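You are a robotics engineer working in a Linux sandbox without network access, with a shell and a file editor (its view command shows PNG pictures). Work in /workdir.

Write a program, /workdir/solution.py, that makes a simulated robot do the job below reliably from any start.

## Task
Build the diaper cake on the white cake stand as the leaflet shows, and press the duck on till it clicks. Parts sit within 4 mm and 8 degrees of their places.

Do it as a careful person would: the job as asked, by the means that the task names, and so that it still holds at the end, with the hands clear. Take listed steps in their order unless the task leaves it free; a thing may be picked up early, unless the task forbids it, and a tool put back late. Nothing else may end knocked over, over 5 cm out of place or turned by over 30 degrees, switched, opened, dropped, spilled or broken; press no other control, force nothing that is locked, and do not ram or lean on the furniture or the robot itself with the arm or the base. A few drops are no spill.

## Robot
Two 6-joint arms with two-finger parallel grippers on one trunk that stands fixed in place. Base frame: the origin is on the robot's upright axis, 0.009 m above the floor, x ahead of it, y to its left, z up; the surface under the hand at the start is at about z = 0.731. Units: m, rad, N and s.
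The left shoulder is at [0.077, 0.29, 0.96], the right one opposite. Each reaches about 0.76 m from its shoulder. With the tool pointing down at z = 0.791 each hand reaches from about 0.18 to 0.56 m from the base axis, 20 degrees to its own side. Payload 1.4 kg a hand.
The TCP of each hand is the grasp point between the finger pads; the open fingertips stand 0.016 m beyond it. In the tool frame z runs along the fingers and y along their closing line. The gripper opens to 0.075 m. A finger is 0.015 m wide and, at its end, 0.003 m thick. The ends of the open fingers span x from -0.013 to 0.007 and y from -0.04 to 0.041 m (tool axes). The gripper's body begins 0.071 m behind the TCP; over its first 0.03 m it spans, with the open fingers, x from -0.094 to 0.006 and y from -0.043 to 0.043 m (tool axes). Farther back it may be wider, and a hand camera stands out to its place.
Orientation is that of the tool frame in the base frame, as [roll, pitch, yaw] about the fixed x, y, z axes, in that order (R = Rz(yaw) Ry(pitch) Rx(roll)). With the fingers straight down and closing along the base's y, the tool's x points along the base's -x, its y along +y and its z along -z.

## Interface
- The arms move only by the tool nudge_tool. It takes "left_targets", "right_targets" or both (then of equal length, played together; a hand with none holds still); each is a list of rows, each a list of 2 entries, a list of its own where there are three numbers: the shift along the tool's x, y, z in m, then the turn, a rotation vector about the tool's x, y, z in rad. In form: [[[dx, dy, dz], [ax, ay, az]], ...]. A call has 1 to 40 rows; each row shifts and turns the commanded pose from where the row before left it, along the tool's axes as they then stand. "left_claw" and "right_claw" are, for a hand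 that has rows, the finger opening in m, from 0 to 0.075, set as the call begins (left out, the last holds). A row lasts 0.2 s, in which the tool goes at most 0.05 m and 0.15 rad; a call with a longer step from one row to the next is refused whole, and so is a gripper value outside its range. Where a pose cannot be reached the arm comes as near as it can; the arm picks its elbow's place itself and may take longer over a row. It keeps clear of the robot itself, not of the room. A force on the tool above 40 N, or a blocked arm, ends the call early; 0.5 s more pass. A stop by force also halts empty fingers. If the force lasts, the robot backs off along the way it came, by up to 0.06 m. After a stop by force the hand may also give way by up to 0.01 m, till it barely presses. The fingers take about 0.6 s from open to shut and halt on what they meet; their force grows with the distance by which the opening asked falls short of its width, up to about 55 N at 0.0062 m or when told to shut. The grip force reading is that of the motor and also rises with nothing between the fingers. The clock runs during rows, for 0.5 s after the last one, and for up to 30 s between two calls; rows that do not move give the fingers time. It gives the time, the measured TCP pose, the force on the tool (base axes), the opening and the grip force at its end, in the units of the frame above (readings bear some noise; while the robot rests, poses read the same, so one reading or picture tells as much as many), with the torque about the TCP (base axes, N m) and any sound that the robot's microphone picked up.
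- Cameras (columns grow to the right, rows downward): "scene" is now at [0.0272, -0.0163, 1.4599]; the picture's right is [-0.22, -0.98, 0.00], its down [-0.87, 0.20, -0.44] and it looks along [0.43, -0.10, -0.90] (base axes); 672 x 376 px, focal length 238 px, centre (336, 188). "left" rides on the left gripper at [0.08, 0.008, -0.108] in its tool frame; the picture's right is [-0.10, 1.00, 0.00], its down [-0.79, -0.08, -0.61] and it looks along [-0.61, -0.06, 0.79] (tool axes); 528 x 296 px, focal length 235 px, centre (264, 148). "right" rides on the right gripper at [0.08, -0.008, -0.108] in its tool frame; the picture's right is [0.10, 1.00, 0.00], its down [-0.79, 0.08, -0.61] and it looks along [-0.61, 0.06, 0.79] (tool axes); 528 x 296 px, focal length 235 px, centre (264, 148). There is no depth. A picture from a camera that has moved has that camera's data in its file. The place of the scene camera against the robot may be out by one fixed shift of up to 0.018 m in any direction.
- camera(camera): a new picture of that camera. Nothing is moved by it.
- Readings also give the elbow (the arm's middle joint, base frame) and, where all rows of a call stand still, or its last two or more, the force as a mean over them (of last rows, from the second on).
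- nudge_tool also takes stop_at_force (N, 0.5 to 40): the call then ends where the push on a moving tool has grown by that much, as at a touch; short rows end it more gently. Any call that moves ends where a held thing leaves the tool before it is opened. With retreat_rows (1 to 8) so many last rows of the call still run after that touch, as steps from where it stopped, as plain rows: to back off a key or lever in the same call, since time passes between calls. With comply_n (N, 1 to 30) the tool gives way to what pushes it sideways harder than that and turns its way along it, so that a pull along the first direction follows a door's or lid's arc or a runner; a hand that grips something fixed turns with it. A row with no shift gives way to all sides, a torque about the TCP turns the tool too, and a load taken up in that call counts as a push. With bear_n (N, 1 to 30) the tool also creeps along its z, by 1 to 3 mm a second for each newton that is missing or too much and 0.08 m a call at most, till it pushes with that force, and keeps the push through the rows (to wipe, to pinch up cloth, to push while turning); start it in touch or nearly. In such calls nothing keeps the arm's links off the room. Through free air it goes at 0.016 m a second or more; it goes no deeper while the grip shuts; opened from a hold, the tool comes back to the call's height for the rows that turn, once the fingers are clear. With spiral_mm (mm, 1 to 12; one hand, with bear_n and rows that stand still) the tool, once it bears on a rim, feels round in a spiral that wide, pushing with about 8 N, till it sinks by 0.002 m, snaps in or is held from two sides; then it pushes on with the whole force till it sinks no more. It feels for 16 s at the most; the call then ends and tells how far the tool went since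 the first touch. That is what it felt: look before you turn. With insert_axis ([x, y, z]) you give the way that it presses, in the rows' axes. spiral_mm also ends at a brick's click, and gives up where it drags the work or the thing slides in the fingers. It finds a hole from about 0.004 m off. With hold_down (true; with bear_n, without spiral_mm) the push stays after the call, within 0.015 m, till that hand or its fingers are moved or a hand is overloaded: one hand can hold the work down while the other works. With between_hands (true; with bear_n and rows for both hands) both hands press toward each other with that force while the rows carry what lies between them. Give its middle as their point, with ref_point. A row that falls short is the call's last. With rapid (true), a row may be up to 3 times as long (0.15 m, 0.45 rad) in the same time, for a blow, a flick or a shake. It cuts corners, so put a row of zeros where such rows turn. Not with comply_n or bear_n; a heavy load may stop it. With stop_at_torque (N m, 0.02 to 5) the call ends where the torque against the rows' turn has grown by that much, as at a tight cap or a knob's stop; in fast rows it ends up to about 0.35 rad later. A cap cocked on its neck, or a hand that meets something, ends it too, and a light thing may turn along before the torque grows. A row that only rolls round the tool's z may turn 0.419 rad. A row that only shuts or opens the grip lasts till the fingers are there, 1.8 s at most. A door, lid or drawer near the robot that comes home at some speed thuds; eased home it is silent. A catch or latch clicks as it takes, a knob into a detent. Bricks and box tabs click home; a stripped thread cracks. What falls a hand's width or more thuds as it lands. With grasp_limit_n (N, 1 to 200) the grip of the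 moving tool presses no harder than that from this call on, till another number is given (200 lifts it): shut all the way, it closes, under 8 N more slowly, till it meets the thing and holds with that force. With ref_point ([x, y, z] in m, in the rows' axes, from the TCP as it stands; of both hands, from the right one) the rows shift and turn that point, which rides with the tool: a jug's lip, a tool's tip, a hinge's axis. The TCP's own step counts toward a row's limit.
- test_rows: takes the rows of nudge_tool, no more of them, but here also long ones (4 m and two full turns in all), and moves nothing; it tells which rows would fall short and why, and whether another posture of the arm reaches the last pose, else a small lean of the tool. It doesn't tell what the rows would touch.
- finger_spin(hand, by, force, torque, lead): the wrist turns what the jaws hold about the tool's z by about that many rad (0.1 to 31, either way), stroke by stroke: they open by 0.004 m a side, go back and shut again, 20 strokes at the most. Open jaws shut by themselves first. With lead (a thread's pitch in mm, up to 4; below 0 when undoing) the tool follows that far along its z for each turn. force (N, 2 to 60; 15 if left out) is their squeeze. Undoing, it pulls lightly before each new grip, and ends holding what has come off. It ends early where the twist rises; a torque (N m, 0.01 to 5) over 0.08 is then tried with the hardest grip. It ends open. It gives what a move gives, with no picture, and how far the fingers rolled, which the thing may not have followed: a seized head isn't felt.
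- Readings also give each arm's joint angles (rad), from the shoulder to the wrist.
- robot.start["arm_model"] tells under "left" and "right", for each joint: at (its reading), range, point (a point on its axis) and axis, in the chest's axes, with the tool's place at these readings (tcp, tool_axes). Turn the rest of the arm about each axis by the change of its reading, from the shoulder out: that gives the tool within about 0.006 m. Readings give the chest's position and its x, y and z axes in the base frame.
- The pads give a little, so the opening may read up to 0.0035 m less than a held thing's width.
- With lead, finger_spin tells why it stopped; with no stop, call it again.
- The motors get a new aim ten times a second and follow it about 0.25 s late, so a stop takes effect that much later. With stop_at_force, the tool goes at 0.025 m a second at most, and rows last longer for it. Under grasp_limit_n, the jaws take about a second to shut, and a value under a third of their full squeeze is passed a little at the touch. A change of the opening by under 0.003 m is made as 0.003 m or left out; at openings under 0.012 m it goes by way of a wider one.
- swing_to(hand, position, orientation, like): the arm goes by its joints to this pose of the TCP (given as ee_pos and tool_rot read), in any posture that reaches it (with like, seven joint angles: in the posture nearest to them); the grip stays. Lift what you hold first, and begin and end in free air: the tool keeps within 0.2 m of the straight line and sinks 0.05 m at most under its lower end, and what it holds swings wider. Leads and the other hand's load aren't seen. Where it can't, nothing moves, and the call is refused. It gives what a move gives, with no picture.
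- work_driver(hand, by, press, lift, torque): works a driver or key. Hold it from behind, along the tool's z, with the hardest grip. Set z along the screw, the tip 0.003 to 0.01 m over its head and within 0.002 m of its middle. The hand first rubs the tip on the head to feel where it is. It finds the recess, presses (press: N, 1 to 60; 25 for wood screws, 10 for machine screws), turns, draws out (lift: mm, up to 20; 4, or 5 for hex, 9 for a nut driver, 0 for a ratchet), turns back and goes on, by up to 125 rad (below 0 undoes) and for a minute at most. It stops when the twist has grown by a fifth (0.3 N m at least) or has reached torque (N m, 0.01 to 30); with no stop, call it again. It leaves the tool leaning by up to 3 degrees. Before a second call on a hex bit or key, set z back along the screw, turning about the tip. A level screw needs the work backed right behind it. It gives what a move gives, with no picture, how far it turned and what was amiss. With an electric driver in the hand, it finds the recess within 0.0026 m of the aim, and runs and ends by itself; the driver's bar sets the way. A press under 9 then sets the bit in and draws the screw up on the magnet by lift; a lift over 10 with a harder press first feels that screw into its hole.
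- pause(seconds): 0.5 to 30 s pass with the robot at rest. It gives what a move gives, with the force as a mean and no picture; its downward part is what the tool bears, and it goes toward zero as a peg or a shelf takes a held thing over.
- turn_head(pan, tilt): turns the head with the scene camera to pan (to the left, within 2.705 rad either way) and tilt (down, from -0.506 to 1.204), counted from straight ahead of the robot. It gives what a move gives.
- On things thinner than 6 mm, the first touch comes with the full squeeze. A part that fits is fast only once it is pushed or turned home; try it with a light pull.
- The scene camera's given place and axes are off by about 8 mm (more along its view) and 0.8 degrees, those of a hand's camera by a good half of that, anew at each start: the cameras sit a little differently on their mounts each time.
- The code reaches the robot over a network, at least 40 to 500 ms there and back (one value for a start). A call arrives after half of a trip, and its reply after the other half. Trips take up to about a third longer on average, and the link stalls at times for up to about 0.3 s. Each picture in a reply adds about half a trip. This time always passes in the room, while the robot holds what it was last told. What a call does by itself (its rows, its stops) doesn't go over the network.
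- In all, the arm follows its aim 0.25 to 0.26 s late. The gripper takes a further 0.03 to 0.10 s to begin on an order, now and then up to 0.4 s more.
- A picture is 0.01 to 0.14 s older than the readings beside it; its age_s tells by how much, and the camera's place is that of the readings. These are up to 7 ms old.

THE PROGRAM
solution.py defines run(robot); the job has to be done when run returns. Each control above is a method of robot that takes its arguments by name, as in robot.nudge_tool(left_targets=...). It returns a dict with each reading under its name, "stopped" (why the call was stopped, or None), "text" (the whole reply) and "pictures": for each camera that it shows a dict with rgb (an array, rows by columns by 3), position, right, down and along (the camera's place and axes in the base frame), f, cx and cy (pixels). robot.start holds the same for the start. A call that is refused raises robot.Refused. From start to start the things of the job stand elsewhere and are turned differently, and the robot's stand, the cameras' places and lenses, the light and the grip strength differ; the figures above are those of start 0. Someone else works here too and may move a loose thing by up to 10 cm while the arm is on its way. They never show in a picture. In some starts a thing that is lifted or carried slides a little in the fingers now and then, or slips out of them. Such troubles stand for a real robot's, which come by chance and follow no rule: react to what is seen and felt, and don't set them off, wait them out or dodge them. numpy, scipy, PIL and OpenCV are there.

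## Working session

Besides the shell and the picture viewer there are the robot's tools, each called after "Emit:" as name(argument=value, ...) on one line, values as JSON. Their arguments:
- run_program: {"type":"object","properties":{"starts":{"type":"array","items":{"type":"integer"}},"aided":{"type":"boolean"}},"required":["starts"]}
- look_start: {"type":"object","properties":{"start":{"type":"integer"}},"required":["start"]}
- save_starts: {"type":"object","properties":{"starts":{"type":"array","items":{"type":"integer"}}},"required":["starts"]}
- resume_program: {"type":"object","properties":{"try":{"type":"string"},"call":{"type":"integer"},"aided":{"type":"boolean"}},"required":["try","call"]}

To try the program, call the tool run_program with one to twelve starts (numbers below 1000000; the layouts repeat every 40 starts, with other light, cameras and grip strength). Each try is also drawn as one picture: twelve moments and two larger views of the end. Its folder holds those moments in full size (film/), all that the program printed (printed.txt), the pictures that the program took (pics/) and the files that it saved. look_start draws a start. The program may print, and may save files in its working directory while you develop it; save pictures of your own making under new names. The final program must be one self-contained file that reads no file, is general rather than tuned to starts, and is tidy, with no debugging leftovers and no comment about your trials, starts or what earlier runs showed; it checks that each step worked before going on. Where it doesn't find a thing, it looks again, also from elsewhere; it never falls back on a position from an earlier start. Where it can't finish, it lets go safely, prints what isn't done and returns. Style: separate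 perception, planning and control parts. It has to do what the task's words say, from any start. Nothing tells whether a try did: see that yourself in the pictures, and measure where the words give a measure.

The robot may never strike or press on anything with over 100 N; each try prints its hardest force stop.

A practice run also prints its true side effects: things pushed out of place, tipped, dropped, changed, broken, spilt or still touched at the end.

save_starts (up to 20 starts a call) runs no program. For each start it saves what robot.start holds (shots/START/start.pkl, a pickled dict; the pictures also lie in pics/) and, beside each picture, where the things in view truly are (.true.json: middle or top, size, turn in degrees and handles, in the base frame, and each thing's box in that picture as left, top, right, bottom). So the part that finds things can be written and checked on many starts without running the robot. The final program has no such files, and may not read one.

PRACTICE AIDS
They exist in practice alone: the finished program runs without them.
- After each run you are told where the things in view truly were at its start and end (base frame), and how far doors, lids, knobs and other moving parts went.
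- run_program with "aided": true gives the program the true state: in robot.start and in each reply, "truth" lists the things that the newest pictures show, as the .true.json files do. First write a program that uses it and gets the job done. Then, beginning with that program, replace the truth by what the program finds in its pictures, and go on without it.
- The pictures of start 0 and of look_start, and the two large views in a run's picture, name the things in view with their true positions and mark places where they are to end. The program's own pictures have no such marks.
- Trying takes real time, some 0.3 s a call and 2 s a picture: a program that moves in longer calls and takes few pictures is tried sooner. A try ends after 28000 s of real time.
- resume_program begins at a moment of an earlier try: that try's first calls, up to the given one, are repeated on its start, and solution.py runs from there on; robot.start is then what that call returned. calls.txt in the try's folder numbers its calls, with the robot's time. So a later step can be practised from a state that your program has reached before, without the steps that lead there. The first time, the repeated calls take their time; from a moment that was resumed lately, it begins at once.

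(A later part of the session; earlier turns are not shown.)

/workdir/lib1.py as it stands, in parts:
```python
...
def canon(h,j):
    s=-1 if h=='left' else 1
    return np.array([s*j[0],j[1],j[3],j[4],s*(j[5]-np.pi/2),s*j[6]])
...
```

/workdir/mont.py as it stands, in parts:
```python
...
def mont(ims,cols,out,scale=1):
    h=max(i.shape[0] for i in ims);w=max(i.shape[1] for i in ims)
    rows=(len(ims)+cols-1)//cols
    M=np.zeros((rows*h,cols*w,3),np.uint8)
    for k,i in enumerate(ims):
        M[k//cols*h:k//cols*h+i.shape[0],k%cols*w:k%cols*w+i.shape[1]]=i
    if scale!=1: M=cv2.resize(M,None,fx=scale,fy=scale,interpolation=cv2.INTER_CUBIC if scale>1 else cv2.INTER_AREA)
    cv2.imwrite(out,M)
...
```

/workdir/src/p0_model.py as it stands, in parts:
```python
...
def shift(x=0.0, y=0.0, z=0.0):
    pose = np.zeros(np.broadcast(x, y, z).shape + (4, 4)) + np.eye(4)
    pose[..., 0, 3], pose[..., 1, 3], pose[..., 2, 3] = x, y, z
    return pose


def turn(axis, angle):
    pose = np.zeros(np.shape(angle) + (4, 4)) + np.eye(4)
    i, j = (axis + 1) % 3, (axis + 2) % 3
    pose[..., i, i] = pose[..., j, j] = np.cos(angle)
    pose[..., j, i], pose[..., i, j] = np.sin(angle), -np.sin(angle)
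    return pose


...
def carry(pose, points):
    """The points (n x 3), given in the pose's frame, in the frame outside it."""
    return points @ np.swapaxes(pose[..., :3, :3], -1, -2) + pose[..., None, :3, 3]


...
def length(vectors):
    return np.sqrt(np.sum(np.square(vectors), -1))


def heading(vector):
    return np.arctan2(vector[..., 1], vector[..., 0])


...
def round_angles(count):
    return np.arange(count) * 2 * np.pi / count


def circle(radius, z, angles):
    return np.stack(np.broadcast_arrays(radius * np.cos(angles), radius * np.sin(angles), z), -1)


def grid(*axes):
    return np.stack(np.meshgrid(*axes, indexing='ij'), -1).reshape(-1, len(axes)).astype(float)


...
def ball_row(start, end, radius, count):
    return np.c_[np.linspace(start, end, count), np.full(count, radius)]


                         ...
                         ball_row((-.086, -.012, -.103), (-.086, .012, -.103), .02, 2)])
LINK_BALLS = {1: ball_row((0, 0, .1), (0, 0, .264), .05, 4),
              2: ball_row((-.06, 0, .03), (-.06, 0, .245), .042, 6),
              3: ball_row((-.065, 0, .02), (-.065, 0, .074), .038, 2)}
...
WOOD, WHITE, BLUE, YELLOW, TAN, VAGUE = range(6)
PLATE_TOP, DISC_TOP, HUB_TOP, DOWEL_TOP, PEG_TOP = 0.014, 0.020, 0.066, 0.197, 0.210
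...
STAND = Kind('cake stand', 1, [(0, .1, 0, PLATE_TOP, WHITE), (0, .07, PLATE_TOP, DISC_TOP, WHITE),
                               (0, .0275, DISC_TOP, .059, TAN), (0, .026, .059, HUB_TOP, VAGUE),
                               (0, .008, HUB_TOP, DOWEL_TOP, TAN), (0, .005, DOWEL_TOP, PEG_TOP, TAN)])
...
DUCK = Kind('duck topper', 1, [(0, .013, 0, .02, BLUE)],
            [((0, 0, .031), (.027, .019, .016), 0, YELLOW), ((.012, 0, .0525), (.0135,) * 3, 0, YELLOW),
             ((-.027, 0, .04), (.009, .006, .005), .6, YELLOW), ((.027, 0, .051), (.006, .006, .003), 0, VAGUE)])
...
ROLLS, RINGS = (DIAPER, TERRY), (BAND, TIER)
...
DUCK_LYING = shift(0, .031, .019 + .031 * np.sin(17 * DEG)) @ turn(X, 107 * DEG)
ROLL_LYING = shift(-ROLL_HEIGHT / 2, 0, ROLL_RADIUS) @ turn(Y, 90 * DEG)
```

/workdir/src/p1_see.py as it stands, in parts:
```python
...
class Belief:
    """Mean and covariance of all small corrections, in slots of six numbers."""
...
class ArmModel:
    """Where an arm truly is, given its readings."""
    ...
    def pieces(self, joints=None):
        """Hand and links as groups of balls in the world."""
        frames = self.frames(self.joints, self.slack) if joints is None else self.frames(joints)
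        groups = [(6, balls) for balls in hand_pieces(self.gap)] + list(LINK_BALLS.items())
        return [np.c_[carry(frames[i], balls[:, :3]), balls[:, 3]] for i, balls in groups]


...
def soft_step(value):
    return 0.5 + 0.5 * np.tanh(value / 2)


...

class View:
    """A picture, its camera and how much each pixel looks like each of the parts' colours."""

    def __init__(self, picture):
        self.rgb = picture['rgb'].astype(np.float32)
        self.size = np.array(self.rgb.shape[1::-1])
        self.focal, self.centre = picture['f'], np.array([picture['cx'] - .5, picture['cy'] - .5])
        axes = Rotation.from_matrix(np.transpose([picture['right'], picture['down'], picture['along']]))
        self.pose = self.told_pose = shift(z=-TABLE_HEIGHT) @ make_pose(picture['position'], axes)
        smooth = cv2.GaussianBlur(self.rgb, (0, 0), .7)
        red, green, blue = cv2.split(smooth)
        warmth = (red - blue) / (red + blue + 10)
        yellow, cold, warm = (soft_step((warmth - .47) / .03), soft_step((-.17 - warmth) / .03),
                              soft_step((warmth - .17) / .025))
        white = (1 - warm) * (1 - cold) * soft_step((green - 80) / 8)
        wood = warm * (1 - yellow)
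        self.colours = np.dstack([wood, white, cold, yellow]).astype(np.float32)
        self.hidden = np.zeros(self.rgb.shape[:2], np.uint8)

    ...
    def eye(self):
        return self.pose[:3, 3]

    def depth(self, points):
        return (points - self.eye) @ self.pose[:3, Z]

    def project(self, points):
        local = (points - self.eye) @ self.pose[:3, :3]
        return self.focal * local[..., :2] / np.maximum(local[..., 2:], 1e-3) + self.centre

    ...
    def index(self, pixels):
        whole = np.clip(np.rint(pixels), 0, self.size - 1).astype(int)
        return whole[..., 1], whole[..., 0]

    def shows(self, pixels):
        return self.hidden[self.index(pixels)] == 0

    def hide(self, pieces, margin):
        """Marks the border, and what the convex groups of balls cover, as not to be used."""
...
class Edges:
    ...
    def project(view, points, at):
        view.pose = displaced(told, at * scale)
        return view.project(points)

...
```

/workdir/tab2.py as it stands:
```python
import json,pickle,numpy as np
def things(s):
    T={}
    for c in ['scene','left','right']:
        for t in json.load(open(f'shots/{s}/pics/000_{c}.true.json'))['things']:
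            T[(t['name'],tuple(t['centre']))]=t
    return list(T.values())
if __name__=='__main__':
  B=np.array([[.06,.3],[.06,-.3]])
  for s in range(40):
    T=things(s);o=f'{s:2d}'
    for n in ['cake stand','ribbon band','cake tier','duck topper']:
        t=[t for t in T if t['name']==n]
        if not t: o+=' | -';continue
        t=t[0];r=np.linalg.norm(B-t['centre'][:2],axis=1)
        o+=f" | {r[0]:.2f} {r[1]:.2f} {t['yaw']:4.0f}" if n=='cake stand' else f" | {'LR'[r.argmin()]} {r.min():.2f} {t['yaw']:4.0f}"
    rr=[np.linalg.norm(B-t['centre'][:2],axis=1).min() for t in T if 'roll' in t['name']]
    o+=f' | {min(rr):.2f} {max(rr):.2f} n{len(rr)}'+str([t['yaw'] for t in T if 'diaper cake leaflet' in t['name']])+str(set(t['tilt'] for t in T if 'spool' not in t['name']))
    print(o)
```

```bash
cd /workdir && python - <<'EOF'
import pickle,cv2,mont
ims=[cv2.imread(f'shots/{s}/pics/000_scene.png') for s in (2,7,14,17,21,25)]
for s in (0,32,38):
    st,LOG=pickle.load(open(f'runs/005_start{s}/log.pkl','rb'))
    ims+= [l['pic']['rgb'][...,::-1].copy() for l in LOG if l['k']=='pic' and l['h']=='scene']
mont.mont(ims,3,'v/a.png',.95)
EOF
```

```text
(no output)
```

View /workdir/v/a.png

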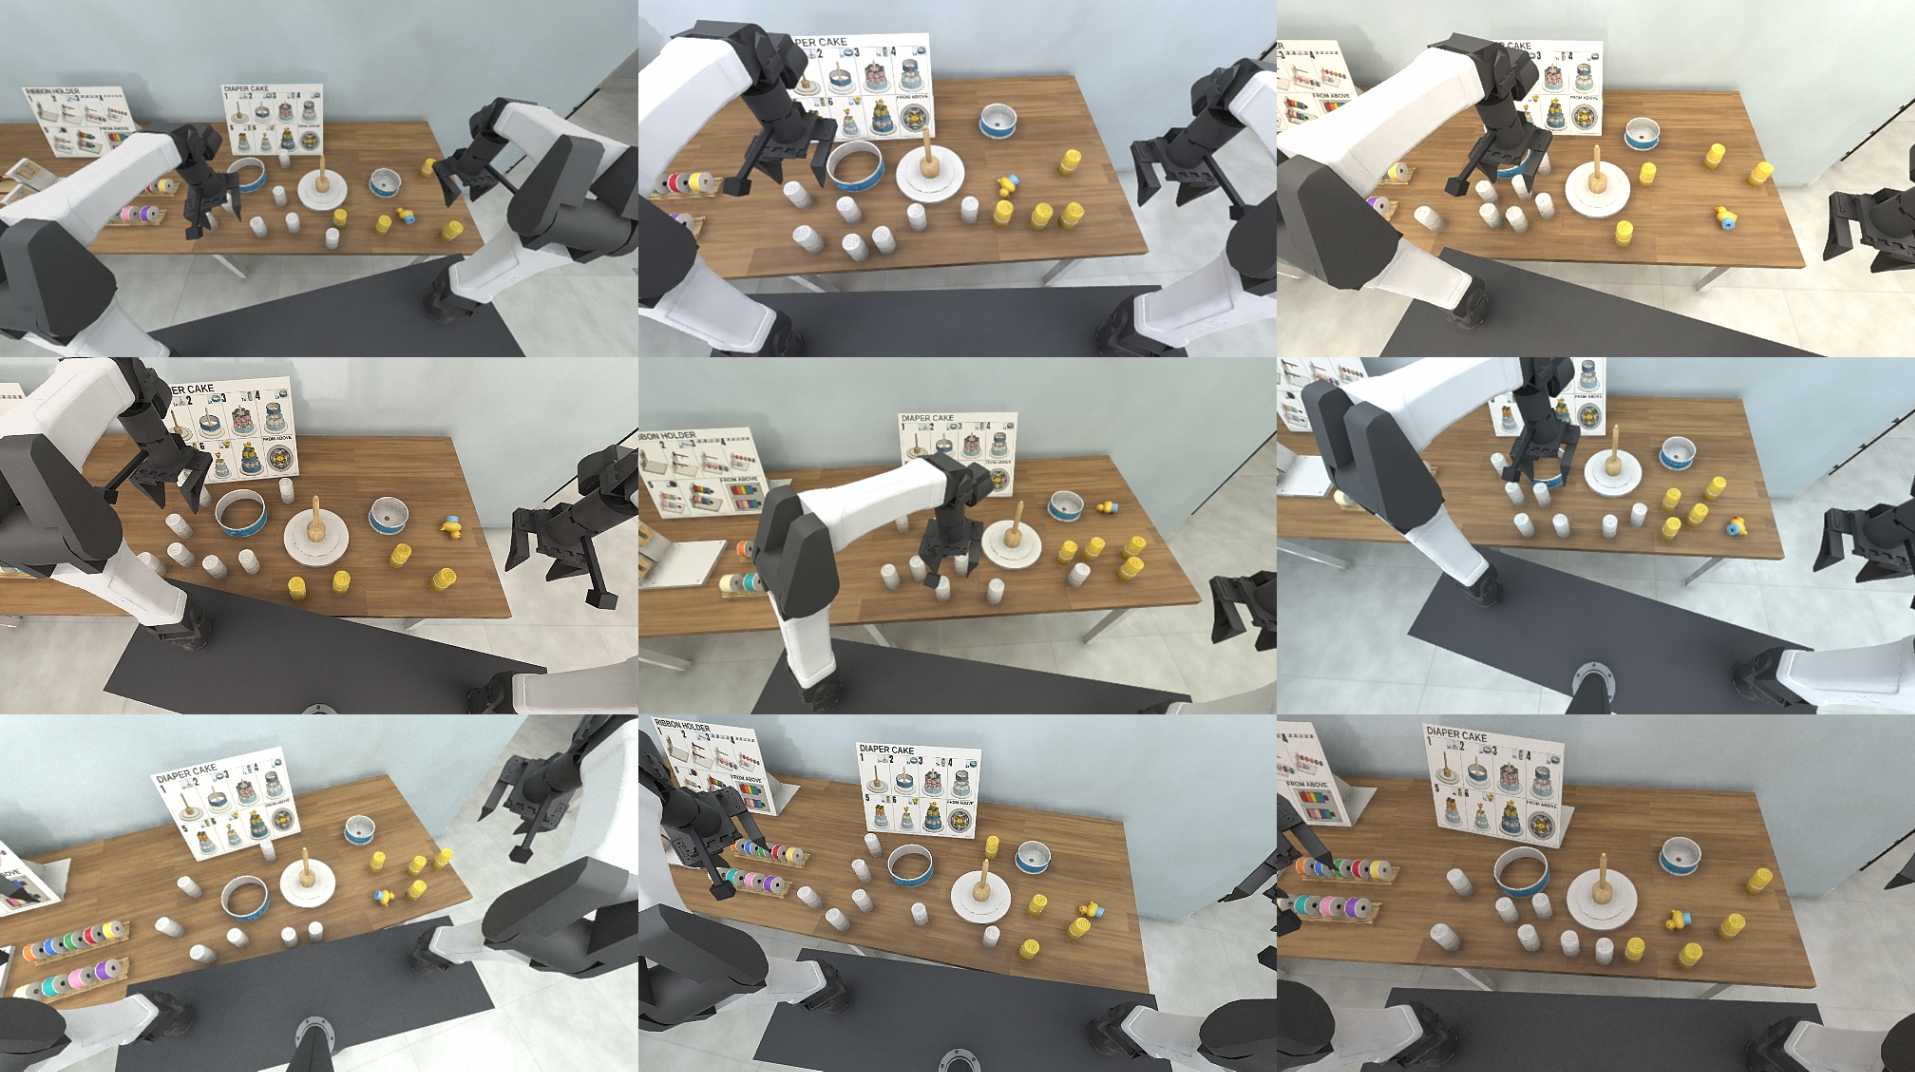

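```bash
cd /workdir && cat > src/p2_world.py <<'EOF'


def templates(kind):
    """For each way the kind rests on the table: its pose there, the yaws to try (counted from the
    line of sight), groups of points with the colour that they show, and points just outside it."""
    whole, near = round_angles(16), np.pi + np.linspace(-1, 1, 7)
    if kind is STAND:
        inside = [(circle(.09, PLATE_TOP, whole[2:-1]), WHITE), (circle(.05, DISC_TOP, near), WHITE),
                  (grid([0], [-.014, 0, .014], [.025, .045]), WOOD)]
        return [(np.eye(4), [0], inside, circle(.114, PLATE_TOP / 2, whole))]
    if kind in RINGS:
        radius = kind.tubes[-1][1]
        inside = [(np.vstack([circle(radius, z, near) for z in (.016, .03)]), BLUE),
                  (circle(radius - .003, .035, near + np.pi), WHITE)]
        outside = np.vstack([circle(kind.radius + .01, 0, near), circle(radius + .012, kind.height, near + np.pi),
                             circle(kind.radius + .01, .02, whole[[4, 12]])])
        return [(np.eye(4), [0], inside, outside)]
    if kind is DUCK:
        inside = [(grid([-.015, 0, .015], [0], [.031]), YELLOW), (grid([.008, .016], [0], [.054]), YELLOW),
                  (grid([-.006, 0, .006], [.005], [.003]), BLUE)]
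        outside = np.array([[x, 0, z] for x, z in ((.025, .002), (-.025, .002), (0, -.016), (.042, .03),
                                                   (-.044, .025), (-.016, .064), (.014, .078))])
        return [(DUCK_LYING, round_angles(24), inside, outside)]
    colour = kind.tubes[0][4]
    half = near[::3]
    upright = (np.eye(4), [0], [(grid([0], [-.013, 0, .013], [.015, .03]), colour),
                                (np.vstack([grid([0], [-.013, .013], [.06, .08]), [[.013, 0, .083]]]), colour)],
               np.vstack([grid([0], [-.028, .028], [0, .04, .08]), circle(.03, 0, half), circle(.03, .085, half + np.pi)]))
    lying = (ROLL_LYING, round_angles(24)[:12], [(grid([0], [-.012, .012], [z, z + .022]), colour) for z in (.008, .055)],
             np.vstack([grid([0], [-.036, .036], [.01, .042, .075]), grid([0], [-.014, .014], [-.02, .105])]))
    return [upright, lying]


def detect(view, kind, spots, known):
    """The best (score, pose) of a part of this kind on the table near these spots, with the
    pixels of the known shapes left out."""
    usable = view.hidden == 0
    usable &= ~covered(view, known)

    def scores(places, rest, inside, outside):
        poses = shift(places[:, X], places[:, Y]) @ turn(Z, heading(places[:, :2] - view.eye[:2]) + places[:, 2]) @ rest
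        total = 1.0
        for points, colour in inside + [(outside, WOOD)]:
            row, column = view.index(view.project(carry(poses, points)))
            total = total * np.where(usable[row, column], view.colours[row, column, colour],
                                     .8 if points is outside else .25).mean(1)
        return total, poses

    best = (0.0, None)
    for rest, yaws, inside, outside in templates(kind):
        if len(yaws) > 1:
            row, column = view.index(view.project(np.c_[spots, np.full(len(spots), ROLL_RADIUS)]))
            spots = spots[usable[row, column] & (view.colours[row, column, inside[0][1]] > .5)]
        if len(spots):
            places = np.c_[np.repeat(spots, len(yaws), 0), np.tile(yaws, len(spots))]
            places = places[np.argsort(-scores(places, rest, inside, outside)[0])[:30]]
            fine = np.linspace(-.004, .004, 5)
            total, poses = scores((places[:, None] + grid(fine, fine, [0])).reshape(-1, 3), rest, inside, outside)
            top = total.argmax()
            if total[top] * (.8 if rest is ROLL_LYING else 1) > best[0]:
                alike = (total > .93 * total[top]) & (length((poses - poses[top]).reshape(-1, 16)) < .03)
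                poses[top, :3, 3] = poses[alike, :3, 3].mean(0)
                best = (total[top], poses[top])
    return best


def covered(view, shapes):
    """Which pixels the shapes cover, each taken as its convex pieces."""
    mask = np.zeros(view.hidden.shape, np.uint8)
    for kind, pose in shapes:
        clouds = [np.vstack([circle(outer, z, round_angles(24)) for z in (bottom, top)])
                  for _, outer, bottom, top, _ in kind.tubes]
        ball = grid(*[[-1, -.35, .35, 1]] * 3)
        clouds += [carry(frame, ball / length(ball)[:, None] * half) for frame, half, _ in kind.eggs]
        for cloud in clouds:
            if view.depth(carry(pose, cloud)).min() > .02:
                cv2.fillConvexPoly(mask, cv2.convexHull(np.rint(view.project(carry(pose, cloud))).astype(np.int32)), 1)
    return cv2.dilate(mask, np.ones((3, 3), np.uint8)) > 0


class Room:
    """The table and all that is not a part, as the scene camera sees them."""
    CELL = 0.01
    LOW, HIGH = np.array([-.2, -1, 0]), np.array([1.1, 1, .7])
    CLUTTER_HEIGHT = 0.28

    def __init__(self, view):
        self.view = view
        self.wood = cv2.morphologyEx((view.colours[..., WOOD] > .6).astype(np.uint8), cv2.MORPH_OPEN, np.ones((3, 3)))
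        _, labels, stats, _ = cv2.connectedComponentsWithStats(self.wood)
        largest = labels == 1 + stats[1:, cv2.CC_STAT_AREA].argmax()
        hull = cv2.fillConvexPoly(np.zeros_like(self.wood), cv2.convexHull(np.argwhere(largest)[:, ::-1].astype(np.int32)), 1)
        self.axes = [np.arange(low, high, self.CELL) for low, high in zip(self.LOW, self.HIGH)]
        self.floor = grid(*self.axes[:2], [0]).reshape(len(self.axes[X]), -1, 3)
        self.table = hull[view.index(view.project(self.floor))] > 0
        self.table &= (abs(view.project(self.floor) - view.centre) < view.centre).all(-1)
        self.spots = self.floor[self.table][:, :2]
        self.field = self.free = None

    def map_clutter(self, shapes):
        """Takes whatever on the table is neither wood nor a part to be as tall as the view allows."""
        view = self.view
        strange = (self.wood == 0) & (view.hidden == 0) & ~ndimage.binary_dilation(covered(view, shapes), iterations=2)
        strange = ndimage.binary_closing(ndimage.binary_opening(strange, np.ones((5, 5))), np.ones((9, 9)))
        cells = grid(*self.axes).reshape(self.floor.shape[:2] + (-1, 3))
        solid = np.logical_and.accumulate(strange[view.index(view.project(cells))], 2)
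        x, y, z = np.moveaxis(cells, -1, 0)
        solid &= self.table[..., None] & (z < self.CLUTTER_HEIGHT)
        solid |= (x < .145) & (abs(y) < .47) & (z < .89 - TABLE_HEIGHT)  # the robot's shelf
        solid |= np.hypot(x + .02, y) < .1  # its mast
        self.field = ndimage.distance_transform_edt(~solid, self.CELL).astype(np.float32) - self.CELL / 2
        seen = view.shows(view.project(self.floor))
        self.free = ndimage.distance_transform_edt(self.table & seen & ~solid[..., 0], self.CELL)[self.table]

    def distance(self, points):
        cell = np.clip(np.rint((points - self.LOW) / self.CELL).astype(int), 0, np.array(self.field.shape) - 1)
        return self.field[cell[..., X], cell[..., Y], cell[..., Z]]
EOF
cat > build.py <<'EOF'
"""build.py [debug file ...]: concatenates src/p*.py (+ debug parts) into solution.py; always writes core.py"""
import sys,glob
code=''.join(open(f).read() for f in sorted(glob.glob('/workdir/src/p*.py')))
open('/workdir/core.py','w').write(code)
if len(sys.argv)>1:
    open('/workdir/solution.py','w').write(code+''.join('\n\n'+open(f).read() for f in sys.argv[1:] if f!='final'))
EOF
python build.py && cat > t_det.py <<'EOF'
from core import *
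import pickle,time,sys,mont
from tab2 import things
from lib1 import canon
np.set_printoptions(precision=3,suppress=True,linewidth=170)
ims=[]
for s in range(40):
    d=pickle.load(open(f'shots/{s}/start.pkl','rb'));t0=time.time()
    b=Belief();arms=[ArmModel(b,h) for h in SIDES]
    for a in arms:a.joints=canon(a.side,d[a.side+'_joint angles'])
    v=View(d['pictures']['scene']);v.hide(sum([a.pieces() for a in arms],[]),.01);room=Room(v);known=[];T=things(s);o=f'{s}'
    for k in KINDS:
        good=[];bad=[]
        for i in range(k.count+1):
            sc,p=detect(v,k,room.spots,known)
            if p is None:break
            m=(p@shift(z=k.height/2))[:2,3];e=min([length(m-t['centre'][:2]) for t in T if t['name']==k.name]+[9])
            ok=e<.045 and (k is DUCK or p[2,2]>.9)
            (good if ok and i<k.count else bad).append(sc)
            if i<k.count and sc>.3:known.append((k,p))
        o+=f' | {len(good)} {min(good+[1]):.2f} {max(bad+[0]):.2f}'
    print(o,round(time.time()-t0,1))
    if s in (2,7,14,17,21,25):
        im=v.rgb[...,::-1].copy();im[v.hidden>0]*=[1,.6,1];im[covered(v,known)]*=[.5,1,.5];ims.append(im.astype(np.uint8))
mont.mont(ims,3,'v/a.png',.9)
EOF
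python t_det.py
```

```text
0 | 1 0.83 0.29 | 1 0.14 0.14 | 1 0.77 0.14 | 0 1.00 0.05 | 4 0.12 0.12 | 5 0.73 0.77 0.6
1 | 1 0.86 0.30 | 0 1.00 0.11 | 1 0.82 0.13 | 1 0.11 0.11 | 4 0.17 0.17 | 4 0.90 0.79 0.4
2 | 1 0.81 0.33 | 1 0.46 0.12 | 1 0.67 0.12 | 0 1.00 0.04 | 4 0.10 0.10 | 5 0.62 0.72 0.5
3 | 1 0.76 0.26 | 0 1.00 0.12 | 1 0.85 0.13 | 1 0.01 0.01 | 4 0.15 0.15 | 6 0.79 0.83 0.5
4 | 1 0.66 0.31 | 1 0.92 0.12 | 0 1.00 0.11 | 1 0.24 0.24 | 4 0.11 0.11 | 7 0.92 0.78 0.7
5 | 1 0.86 0.30 | 0 1.00 0.10 | 1 0.82 0.12 | 1 0.48 0.07 | 4 0.21 0.21 | 5 0.73 0.78 0.5
6 | 1 0.74 0.26 | 1 0.69 0.11 | 0 1.00 0.12 | 0 1.00 0.13 | 4 0.25 0.25 | 6 0.93 0.80 0.7
7 | 1 0.64 0.30 | 1 0.47 0.14 | 1 0.82 0.14 | 1 0.34 0.00 | 4 0.09 0.09 | 7 0.74 0.58 0.6
8 | 1 0.54 0.31 | 0 1.00 0.11 | 0 1.00 0.08 | 1 0.00 0.00 | 4 0.08 0.08 | 2 0.62 0.68 0.5
9 | 1 0.46 0.34 | 1 0.90 0.11 | 0 1.00 0.12 | 1 0.46 0.03 | 4 0.11 0.11 | 6 0.86 0.77 0.7
10 | 0 1.00 0.38 | 1 0.88 0.13 | 0 1.00 0.13 | 0 1.00 0.04 | 4 0.11 0.11 | 7 0.77 0.58 0.7
11 | 1 0.93 0.29 | 1 0.23 0.23 | 1 0.70 0.21 | 1 0.00 0.00 | 4 0.24 0.24 | 4 0.90 0.71 0.5
12 | 1 0.39 0.23 | 1 0.69 0.10 | 1 0.10 0.10 | 0 1.00 0.00 | 0 1.00 0.05 | 6 0.65 0.66 0.7
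13 | 0 1.00 0.29 | 1 0.35 0.13 | 0 1.00 0.14 | 1 0.40 0.02 | 4 0.09 0.09 | 3 0.64 0.70 0.6
14 | 1 0.95 0.29 | 0 1.00 0.11 | 1 0.86 0.10 | 1 0.04 0.04 | 4 0.30 0.30 | 4 0.56 0.79 0.6
15 | 1 0.76 0.29 | 1 0.51 0.12 | 1 0.14 0.14 | 1 0.08 0.08 | 4 0.16 0.16 | 7 0.87 0.79 0.7
16 | 0 1.00 0.23 | 0 1.00 0.13 | 0 1.00 0.14 | 0 1.00 0.00 | 0 1.00 0.05 | 0 1.00 0.79 0.2
17 | 1 0.95 0.27 | 1 0.91 0.13 | 1 0.79 0.12 | 1 0.44 0.00 | 4 0.24 0.24 | 5 0.88 0.76 0.6
18 | 1 0.89 0.28 | 0 1.00 0.16 | 1 0.92 0.09 | 1 0.47 0.09 | 4 0.28 0.28 | 4 0.80 0.77 0.5
19 | 1 0.92 0.34 | 1 0.55 0.12 | 1 0.81 0.12 | 1 0.29 0.29 | 4 0.45 0.25 | 7 0.78 0.70 0.9
20 | 1 0.90 0.33 | 1 0.85 0.15 | 1 0.90 0.13 | 0 1.00 0.10 | 4 0.19 0.19 | 4 0.82 0.80 0.6
21 | 1 0.92 0.32 | 0 1.00 0.11 | 1 0.83 0.06 | 1 0.30 0.00 | 4 0.29 0.29 | 3 0.95 0.73 0.4
22 | 1 0.77 0.25 | 1 0.32 0.12 | 1 0.83 0.12 | 1 0.31 0.00 | 4 0.13 0.13 | 5 0.71 0.69 0.5
23 | 0 1.00 0.23 | 1 0.84 0.13 | 1 0.14 0.14 | 0 1.00 0.11 | 4 0.29 0.29 | 4 0.87 0.76 0.4
24 | 1 0.86 0.32 | 1 0.52 0.12 | 1 0.68 0.14 | 0 1.00 0.00 | 0 1.00 0.09 | 7 0.88 0.76 0.7
25 | 1 0.50 0.27 | 0 1.00 0.16 | 1 0.81 0.14 | 0 1.00 0.00 | 0 1.00 0.05 | 6 0.64 0.71 0.5
26 | 1 0.94 0.31 | 1 0.43 0.10 | 1 0.91 0.12 | 1 0.11 0.11 | 4 0.23 0.23 | 5 0.74 0.79 0.6
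27 | 1 0.84 0.30 | 1 0.64 0.12 | 1 0.91 0.12 | 1 0.45 0.05 | 4 0.24 0.24 | 5 0.63 0.80 0.5
28 | 1 0.94 0.29 | 1 0.40 0.13 | 1 0.92 0.13 | 1 0.26 0.26 | 4 0.22 0.22 | 4 0.93 0.79 0.5
29 | 1 0.95 0.32 | 0 1.00 0.10 | 1 0.10 0.10 | 1 0.37 0.13 | 4 0.09 0.09 | 5 0.78 0.68 0.4
30 | 1 0.62 0.32 | 1 0.52 0.11 | 1 0.42 0.10 | 0 1.00 0.04 | 4 0.08 0.08 | 7 0.82 0.69 0.7
31 | 1 0.78 0.25 | 1 0.69 0.15 | 1 0.92 0.12 | 1 0.06 0.06 | 4 0.20 0.20 | 4 0.78 0.70 0.5
32 | 1 0.77 0.24 | 1 0.52 0.11 | 1 0.82 0.11 | 1 0.40 0.02 | 4 0.14 0.14 | 5 0.81 0.80 0.5
33 | 1 0.87 0.31 | 1 0.41 0.12 | 1 0.90 0.11 | 1 0.27 0.27 | 4 0.29 0.29 | 6 0.87 0.78 0.5
34 | 0 1.00 0.24 | 1 0.58 0.15 | 0 1.00 0.14 | 0 1.00 0.09 | 4 0.22 0.22 | 4 0.65 0.74 0.3
35 | 0 1.00 0.26 | 1 0.60 0.10 | 0 1.00 0.10 | 0 1.00 0.00 | 0 1.00 0.05 | 6 0.59 0.68 0.4
36 | 1 0.67 0.30 | 1 0.84 0.13 | 1 0.19 0.19 | 0 1.00 0.09 | 4 0.27 0.27 | 7 0.91 0.77 0.7
37 | 0 1.00 0.26 | 1 0.88 0.13 | 0 1.00 0.12 | 0 1.00 0.00 | 0 1.00 0.05 | 4 0.66 0.71 0.2
38 | 0 1.00 0.28 | 1 0.19 0.19 | 0 1.00 0.17 | 1 0.29 0.29 | 4 0.24 0.24 | 6 0.86 0.72 0.4
39 | 0 1.00 0.28 | 0 1.00 0.10 | 0 1.00 0.12 | 0 1.00 0.04 | 4 0.11 0.11 | 3 0.45 0.77 0.3
```

View /workdir/v/a.png

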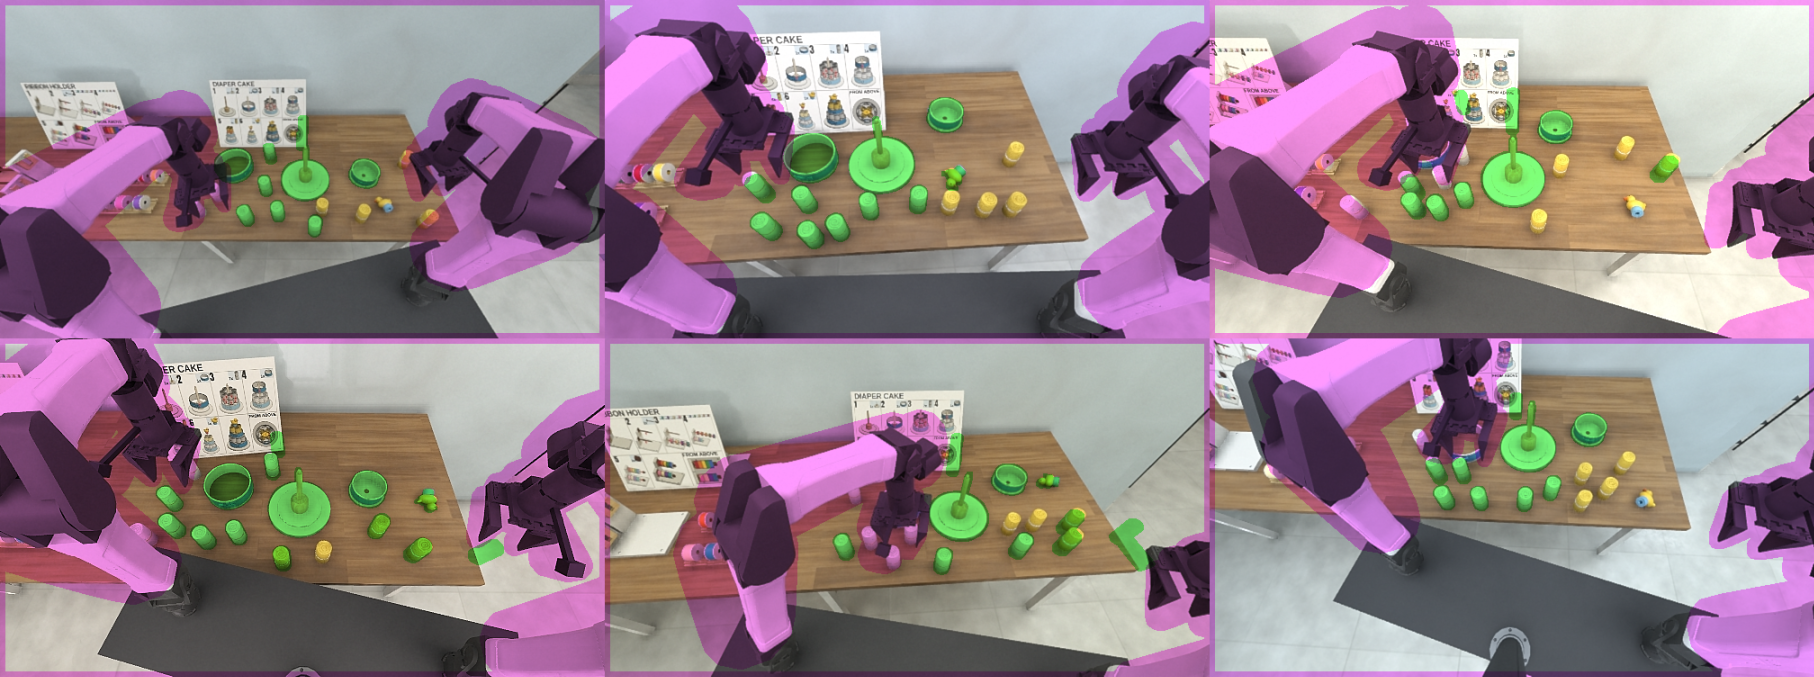

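```bash
cd /workdir && cat > t_col.py <<'EOF'
from core import *
import pickle,time,sys,mont
from tab2 import things
from lib1 import canon
np.set_printoptions(precision=2,suppress=True,linewidth=170)
ims=[]
for s,c in [(0,'scene'),(16,'scene'),(25,'scene'),(21,'scene'),(14,'scene'),(35,'scene'),(0,'right'),(7,'right'),(12,'right'),(33,'right'),(0,'left'),(3,'left')]:
    d=pickle.load(open(f'shots/{s}/start.pkl','rb'));rgb=cv2.GaussianBlur(d['pictures'][c]['rgb'].astype(np.float32),(0,0),.7).reshape(-1,3)
    r,g,b=rgb.T;w=(r-b)/(r+b+10);h=(g-r)/(g+r+10)
    im=np.zeros((260,480,3),np.uint8)+40
    for x in np.arange(-.8,.9,.2):cv2.line(im,(int(240+x*280),0),(int(240+x*280),260),(90,90,90))
    for y in np.arange(-.2,.3,.1):cv2.line(im,(0,int(130-y*500)),(480,int(130-y*500)),(90,90,90))
    im[np.clip(130-h*500,0,259).astype(int),np.clip(240+w*280,0,479).astype(int)]=rgb[:,::-1]
    cv2.putText(im,f'{s} {c}',(5,250),0,.5,(255,255,255));ims.append(im)
for s in (16,35,14):
    d=pickle.load(open(f'shots/{s}/start.pkl','rb'));ims.append(cv2.resize(d['pictures']['scene']['rgb'][130:260,330:570,::-1],None,fx=2,fy=2))
mont.mont(ims,3,'v/a.png',1)
EOF
python t_col.py
```

```text
(no output)
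```

View /workdir/v/a.png

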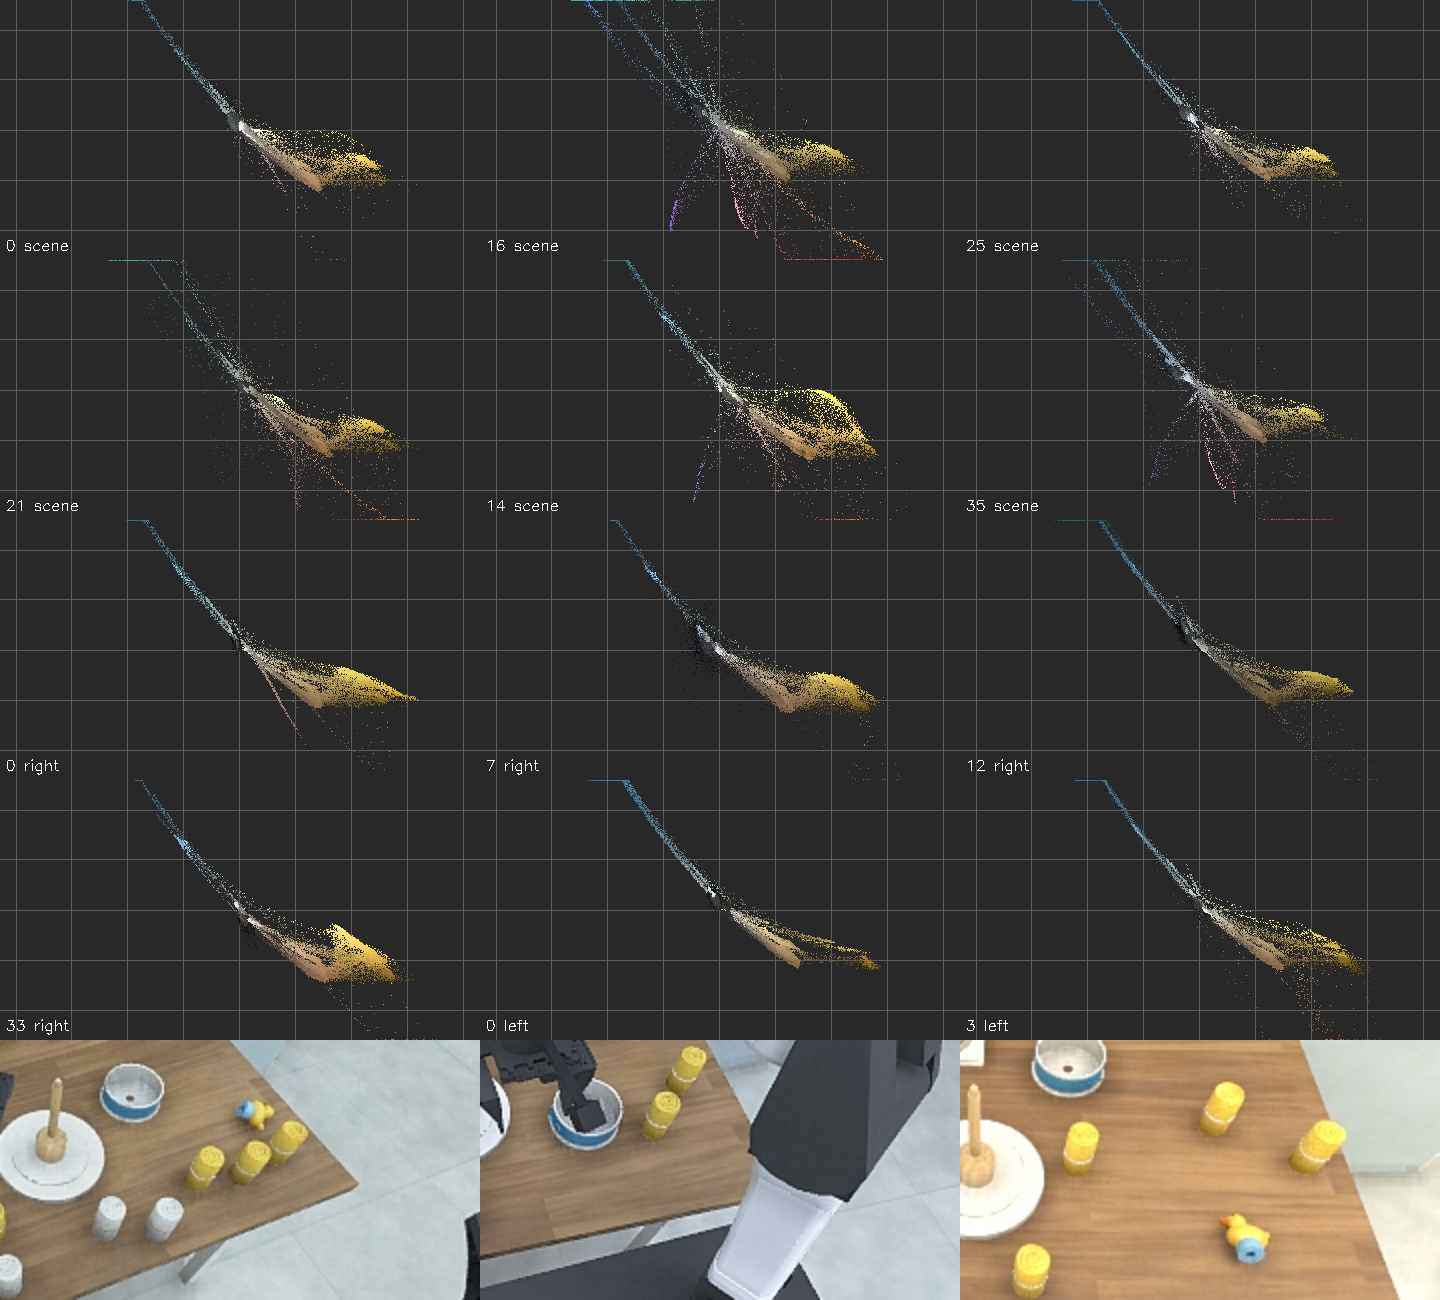

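```bash
cd /workdir && python - <<'EOF'
import re
p='src/p1_see.py';s=open(p).read()
a=s.index("        smooth = cv2.GaussianBlur(self.rgb");b=s.index("        self.hidden = np.zeros(self.rgb")
s=s[:a]+"        self.colours = classify(self.rgb)\n"+s[b:]
s=s.replace('''class View:
''','''def classify(rgb):
    """How much each pixel looks like wood, white, blue and yellow. The table sets the colour balance."""
    red, green, blue = cv2.split(cv2.GaussianBlur(rgb, (0, 0), .7))
    warmth, tint = (red - blue) / (red + blue + 10), (green - red) / (green + red + 10)
    table = (warmth > .12) & (tint < -.05) & (abs(warmth + 2 * tint - .04) < .1) & (red > 70)
    if table.mean() > .03:
        warmth, tint = warmth + .225 - np.median(warmth[table]), tint - .095 - np.median(tint[table])
    warm = soft_step((warmth - tint - .18) / .025)
    cold = soft_step((tint - warmth - .2) / .03) * soft_step((blue - 55) / 6)
    yellow = warm * soft_step((warmth + 2 * tint - .17) / .015)
    white = (1 - warm) * (1 - cold) * soft_step((green - 70) / 8)
    return np.dstack([warm - yellow, white, cold, yellow]).astype(np.float32)


class View:
''')
open(p,'w').write(s)
p='src/p2_world.py';s=open(p).read()
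a=s.index("def templates");b=s.index("    best = (0.0, None)")
s=s[:a]+'''def templates(kind):
    """For each way the kind rests on the table: its pose there, the yaws to try (counted from the
    line of sight), groups of points with the colour that they show, and groups just outside it."""
    whole, near = round_angles(16), np.pi + np.linspace(-1, 1, 7)
    if kind is STAND:
        inside = [(circle(.09, PLATE_TOP, whole[2:-1]), WHITE), (circle(.05, DISC_TOP, near), WHITE),
                  (grid([0], [-.014, 0, .014], [.025, .045]), WOOD)]
        return [(np.eye(4), [0], inside, np.split(circle(.114, PLATE_TOP / 2, whole), 2))]
    if kind in RINGS:
        radius = kind.tubes[-1][1]
        inside = [(np.vstack([circle(radius, z, near) for z in (.016, .03)]), BLUE),
                  (circle(radius - .003, .035, near + np.pi), WHITE)]
        outside = np.vstack([circle(kind.radius + .01, 0, near), circle(radius + .012, kind.height, near + np.pi)])
        return [(np.eye(4), [0], inside, [outside, circle(kind.radius + .01, .01, whole[[4, 5, 11, 12]])])]
    if kind is DUCK:
        inside = [(grid([-.015, 0, .015], [0], [.031]), YELLOW), (grid([.008, .016], [0], [.054]), YELLOW),
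                  (grid([-.006, 0, .006], [.005], [.003]), BLUE)]
        outside = np.array([[x, 0, z] for x, z in ((.025, .002), (-.025, .002), (0, -.016), (.042, .03),
                                                   (-.044, .025), (-.016, .064), (.014, .078))])
        return [(DUCK_LYING, round_angles(24), inside, [outside, outside])]
    colour = kind.tubes[0][4]
    upright = (np.eye(4), [0], [(grid([0], [-.013, 0, .013], [.015, .03]), colour),
                                (np.vstack([grid([0], [-.013, .013], [.06, .08]), [[.013, 0, .083]]]), colour)],
               [np.vstack([grid([0], [y], [0, .03, .06, .08]), [[.02, y * .7, .085], [.03, 0, .085]]])
                for y in (-.028, .028)] + [circle(.03, 0, near[::3])])
    lying = (ROLL_LYING, round_angles(24)[:12], [(grid([0], [-.012, .012], [z, z + .022]), colour) for z in (.008, .055)],
             [grid([0], [y], [.01, .042, .075]) for y in (-.036, .036)]
             + [grid([0], [-.014, .014], [z]) for z in (-.024, .109)])
    return [upright, lying]


def detect(view, kind, spots, known):
    """The best (score, pose) of a part of this kind on the table near these spots, with the
    pixels of the known shapes left out."""
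    usable = (view.hidden == 0) & ~covered(view, known)

    def likeness(poses, points, colour, unseen):
        row, column = view.index(view.project(carry(poses, points)))
        return np.where(usable[row, column], view.colours[row, column, colour], unseen).mean(1)

    def scores(places, rest, inside, outside):
        poses = shift(places[:, X], places[:, Y]) @ turn(Z, heading(places[:, :2] - view.eye[:2]) + places[:, 2]) @ rest
        return np.prod([likeness(poses, points, colour, .25) for points, colour in inside]
                       + [likeness(poses, points, WOOD, .7) ** .5 for points in outside], 0), poses

'''+s[b:]
s=s.replace("largest = labels == 1 + stats[1:, cv2.CC_STAT_AREA].argmax()","large = (labels > 0) & (stats[labels, cv2.CC_STAT_AREA] > 1500)").replace("np.argwhere(largest)","np.argwhere(large)")
open(p,'w').write(s)
p='src/p0_model.py';s=open(p).read()
s=s.replace("1: ball_row((0, 0, .1), (0, 0, .264), .05, 4)","1: ball_row((0, 0, .1), (0, 0, .264), .042, 5)").replace("ball_row((-.06, 0, .03), (-.06, 0, .245), .042, 6)","ball_row((-.06, 0, .01), (-.06, 0, .245), .036, 7)")
open(p,'w').write(s)
EOF
python build.py; python t_det.py | cut -c1-100
```

```text
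0 | 1 0.96 0.26 | 1 0.17 0.17 | 1 0.96 0.14 | 1 0.98 0.21 | 3 0.80 0.93 | 7 0.66 0.51 0.8
1 | 1 0.92 0.30 | 0 1.00 0.13 | 1 0.99 0.12 | 1 0.85 0.24 | 1 0.93 0.99 | 5 0.47 0.51 0.6
2 | 1 0.96 0.37 | 1 0.50 0.15 | 1 0.94 0.15 | 1 0.85 0.22 | 4 0.25 0.25 | 5 0.60 0.82 1.0
3 | 1 0.91 0.25 | 0 1.00 0.12 | 1 0.99 0.12 | 1 0.68 0.18 | 3 0.67 0.95 | 7 0.61 0.39 0.6
4 | 1 0.78 0.34 | 1 0.99 0.14 | 0 1.00 0.14 | 1 0.97 0.23 | 1 0.82 0.25 | 7 0.98 0.53 0.9
5 | 1 0.88 0.31 | 0 1.00 0.12 | 1 0.99 0.12 | 1 0.99 0.23 | 2 0.91 0.99 | 5 0.70 0.50 0.8
6 | 1 0.74 0.22 | 1 0.84 0.13 | 0 1.00 0.14 | 0 1.00 0.22 | 4 0.53 0.15 | 7 0.66 0.54 0.9
7 | 1 0.90 0.30 | 1 0.61 0.15 | 1 0.98 0.15 | 1 0.99 0.24 | 3 0.96 0.99 | 7 0.89 0.43 0.8
8 | 1 0.92 0.34 | 0 1.00 0.13 | 0 1.00 0.11 | 1 0.52 0.23 | 4 0.06 0.06 | 4 0.31 0.55 0.5
9 | 1 0.48 0.34 | 1 0.98 0.14 | 0 1.00 0.14 | 1 0.99 0.22 | 2 0.33 0.09 | 6 0.82 0.55 1.0
10 | 0 1.00 0.36 | 1 0.32 0.14 | 0 1.00 0.13 | 0 1.00 0.22 | 4 0.09 0.09 | 6 0.88 0.88 0.9
11 | 1 0.95 0.30 | 1 0.26 0.26 | 1 0.97 0.28 | 0 1.00 0.69 | 4 0.44 0.20 | 4 0.88 0.62 0.7
12 | 1 0.93 0.29 | 1 0.97 0.11 | 0 1.00 0.12 | 1 0.82 0.23 | 4 0.67 0.13 | 7 0.97 0.47 0.9
13 | 0 1.00 0.33 | 1 0.39 0.14 | 0 1.00 0.14 | 1 1.00 0.16 | 4 0.28 0.28 | 4 0.40 0.61 0.6
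14 | 1 0.94 0.30 | 0 1.00 0.14 | 1 0.99 0.09 | 1 0.80 0.12 | 3 0.68 0.99 | 6 0.42 0.49 0.6
15 | 1 0.89 0.31 | 1 0.77 0.15 | 0 1.00 0.14 | 1 0.71 0.22 | 3 0.60 0.90 | 7 0.88 0.51 0.9
16 | 1 0.77 0.26 | 0 1.00 0.14 | 1 0.93 0.20 | 1 0.82 0.19 | 4 0.53 0.06 | 7 0.93 0.83 0.8
17 | 1 0.94 0.28 | 1 0.99 0.14 | 1 0.99 0.13 | 1 0.99 0.07 | 4 0.99 0.06 | 5 0.82 0.50 0.9
18 | 1 0.96 0.34 | 0 1.00 0.18 | 1 0.99 0.12 | 1 0.69 0.23 | 4 0.76 0.08 | 4 0.79 0.60 0.6
19 | 1 0.95 0.33 | 1 0.82 0.17 | 1 0.98 0.14 | 1 0.99 0.23 | 3 0.77 0.99 | 7 0.79 0.84 1.1
20 | 1 0.95 0.33 | 1 0.96 0.15 | 1 0.99 0.13 | 1 0.82 0.22 | 4 0.45 0.06 | 4 0.76 0.51 0.8
21 | 1 0.91 0.29 | 0 1.00 0.15 | 1 0.98 0.17 | 1 0.95 0.07 | 2 0.72 0.99 | 3 0.97 0.50 0.8
22 | 1 0.97 0.32 | 1 0.33 0.13 | 1 0.99 0.14 | 1 0.97 0.24 | 3 0.78 0.98 | 6 0.41 0.50 0.6
23 | 0 1.00 0.20 | 1 0.99 0.15 | 1 0.19 0.19 | 0 1.00 0.23 | 4 0.20 0.20 | 5 0.52 0.83 0.5
24 | 1 0.95 0.34 | 1 0.74 0.13 | 1 0.94 0.14 | 1 0.82 0.00 | 3 0.79 0.98 | 7 0.85 0.50 0.8
25 | 1 0.93 0.35 | 0 1.00 0.14 | 1 0.99 0.13 | 1 0.84 0.09 | 3 0.81 0.99 | 6 0.80 0.54 0.6
26 | 1 0.96 0.33 | 1 0.45 0.12 | 1 0.99 0.13 | 1 0.82 0.31 | 4 0.87 0.06 | 5 0.86 0.51 0.8
27 | 1 0.89 0.30 | 1 0.66 0.13 | 1 0.99 0.13 | 1 0.99 0.23 | 3 0.70 0.93 | 5 0.60 0.50 0.7
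28 | 1 0.93 0.29 | 1 0.42 0.14 | 1 0.99 0.15 | 1 0.83 0.24 | 4 0.85 0.13 | 5 0.46 0.51 0.7
29 | 1 0.97 0.20 | 0 1.00 0.11 | 0 1.00 0.13 | 1 0.89 0.23 | 4 0.13 0.13 | 6 0.54 0.83 0.6
30 | 1 0.66 0.32 | 1 0.73 0.13 | 1 0.64 0.13 | 0 1.00 0.23 | 4 0.08 0.08 | 7 0.73 0.88 0.9
31 | 1 0.96 0.28 | 1 0.81 0.13 | 1 0.99 0.13 | 1 0.85 0.23 | 3 0.88 1.00 | 5 0.56 0.71 0.8
32 | 1 0.90 0.24 | 1 0.52 0.12 | 1 0.98 0.12 | 1 0.95 0.22 | 4 0.77 0.10 | 5 0.84 0.55 0.8
33 | 1 0.96 0.26 | 1 0.43 0.12 | 1 0.99 0.12 | 1 0.77 0.06 | 4 0.82 0.08 | 6 0.96 0.55 0.7
34 | 0 1.00 0.33 | 1 0.62 0.16 | 0 1.00 0.17 | 0 1.00 0.78 | 4 0.31 0.11 | 3 0.68 0.92 0.4
35 | 1 0.69 0.25 | 1 0.95 0.12 | 0 1.00 0.12 | 0 1.00 0.19 | 4 0.73 0.11 | 7 0.81 0.39 0.9
36 | 1 0.64 0.31 | 1 0.99 0.14 | 1 0.22 0.22 | 0 1.00 0.22 | 4 0.09 0.09 | 7 0.89 0.71 0.9
37 | 0 1.00 0.27 | 1 0.92 0.13 | 0 1.00 0.13 | 1 0.99 0.22 | 4 0.12 0.12 | 4 0.71 0.62 0.6
38 | 0 1.00 0.29 | 1 0.22 0.22 | 0 1.00 0.20 | 1 0.36 0.13 | 4 0.06 0.06 | 6 0.77 0.40 0.5
39 | 0 1.00 0.30 | 0 1.00 0.16 | 0 1.00 0.16 | 0 1.00 0.23 | 3 0.77 0.13 | 3 0.55 0.51 0.6
```

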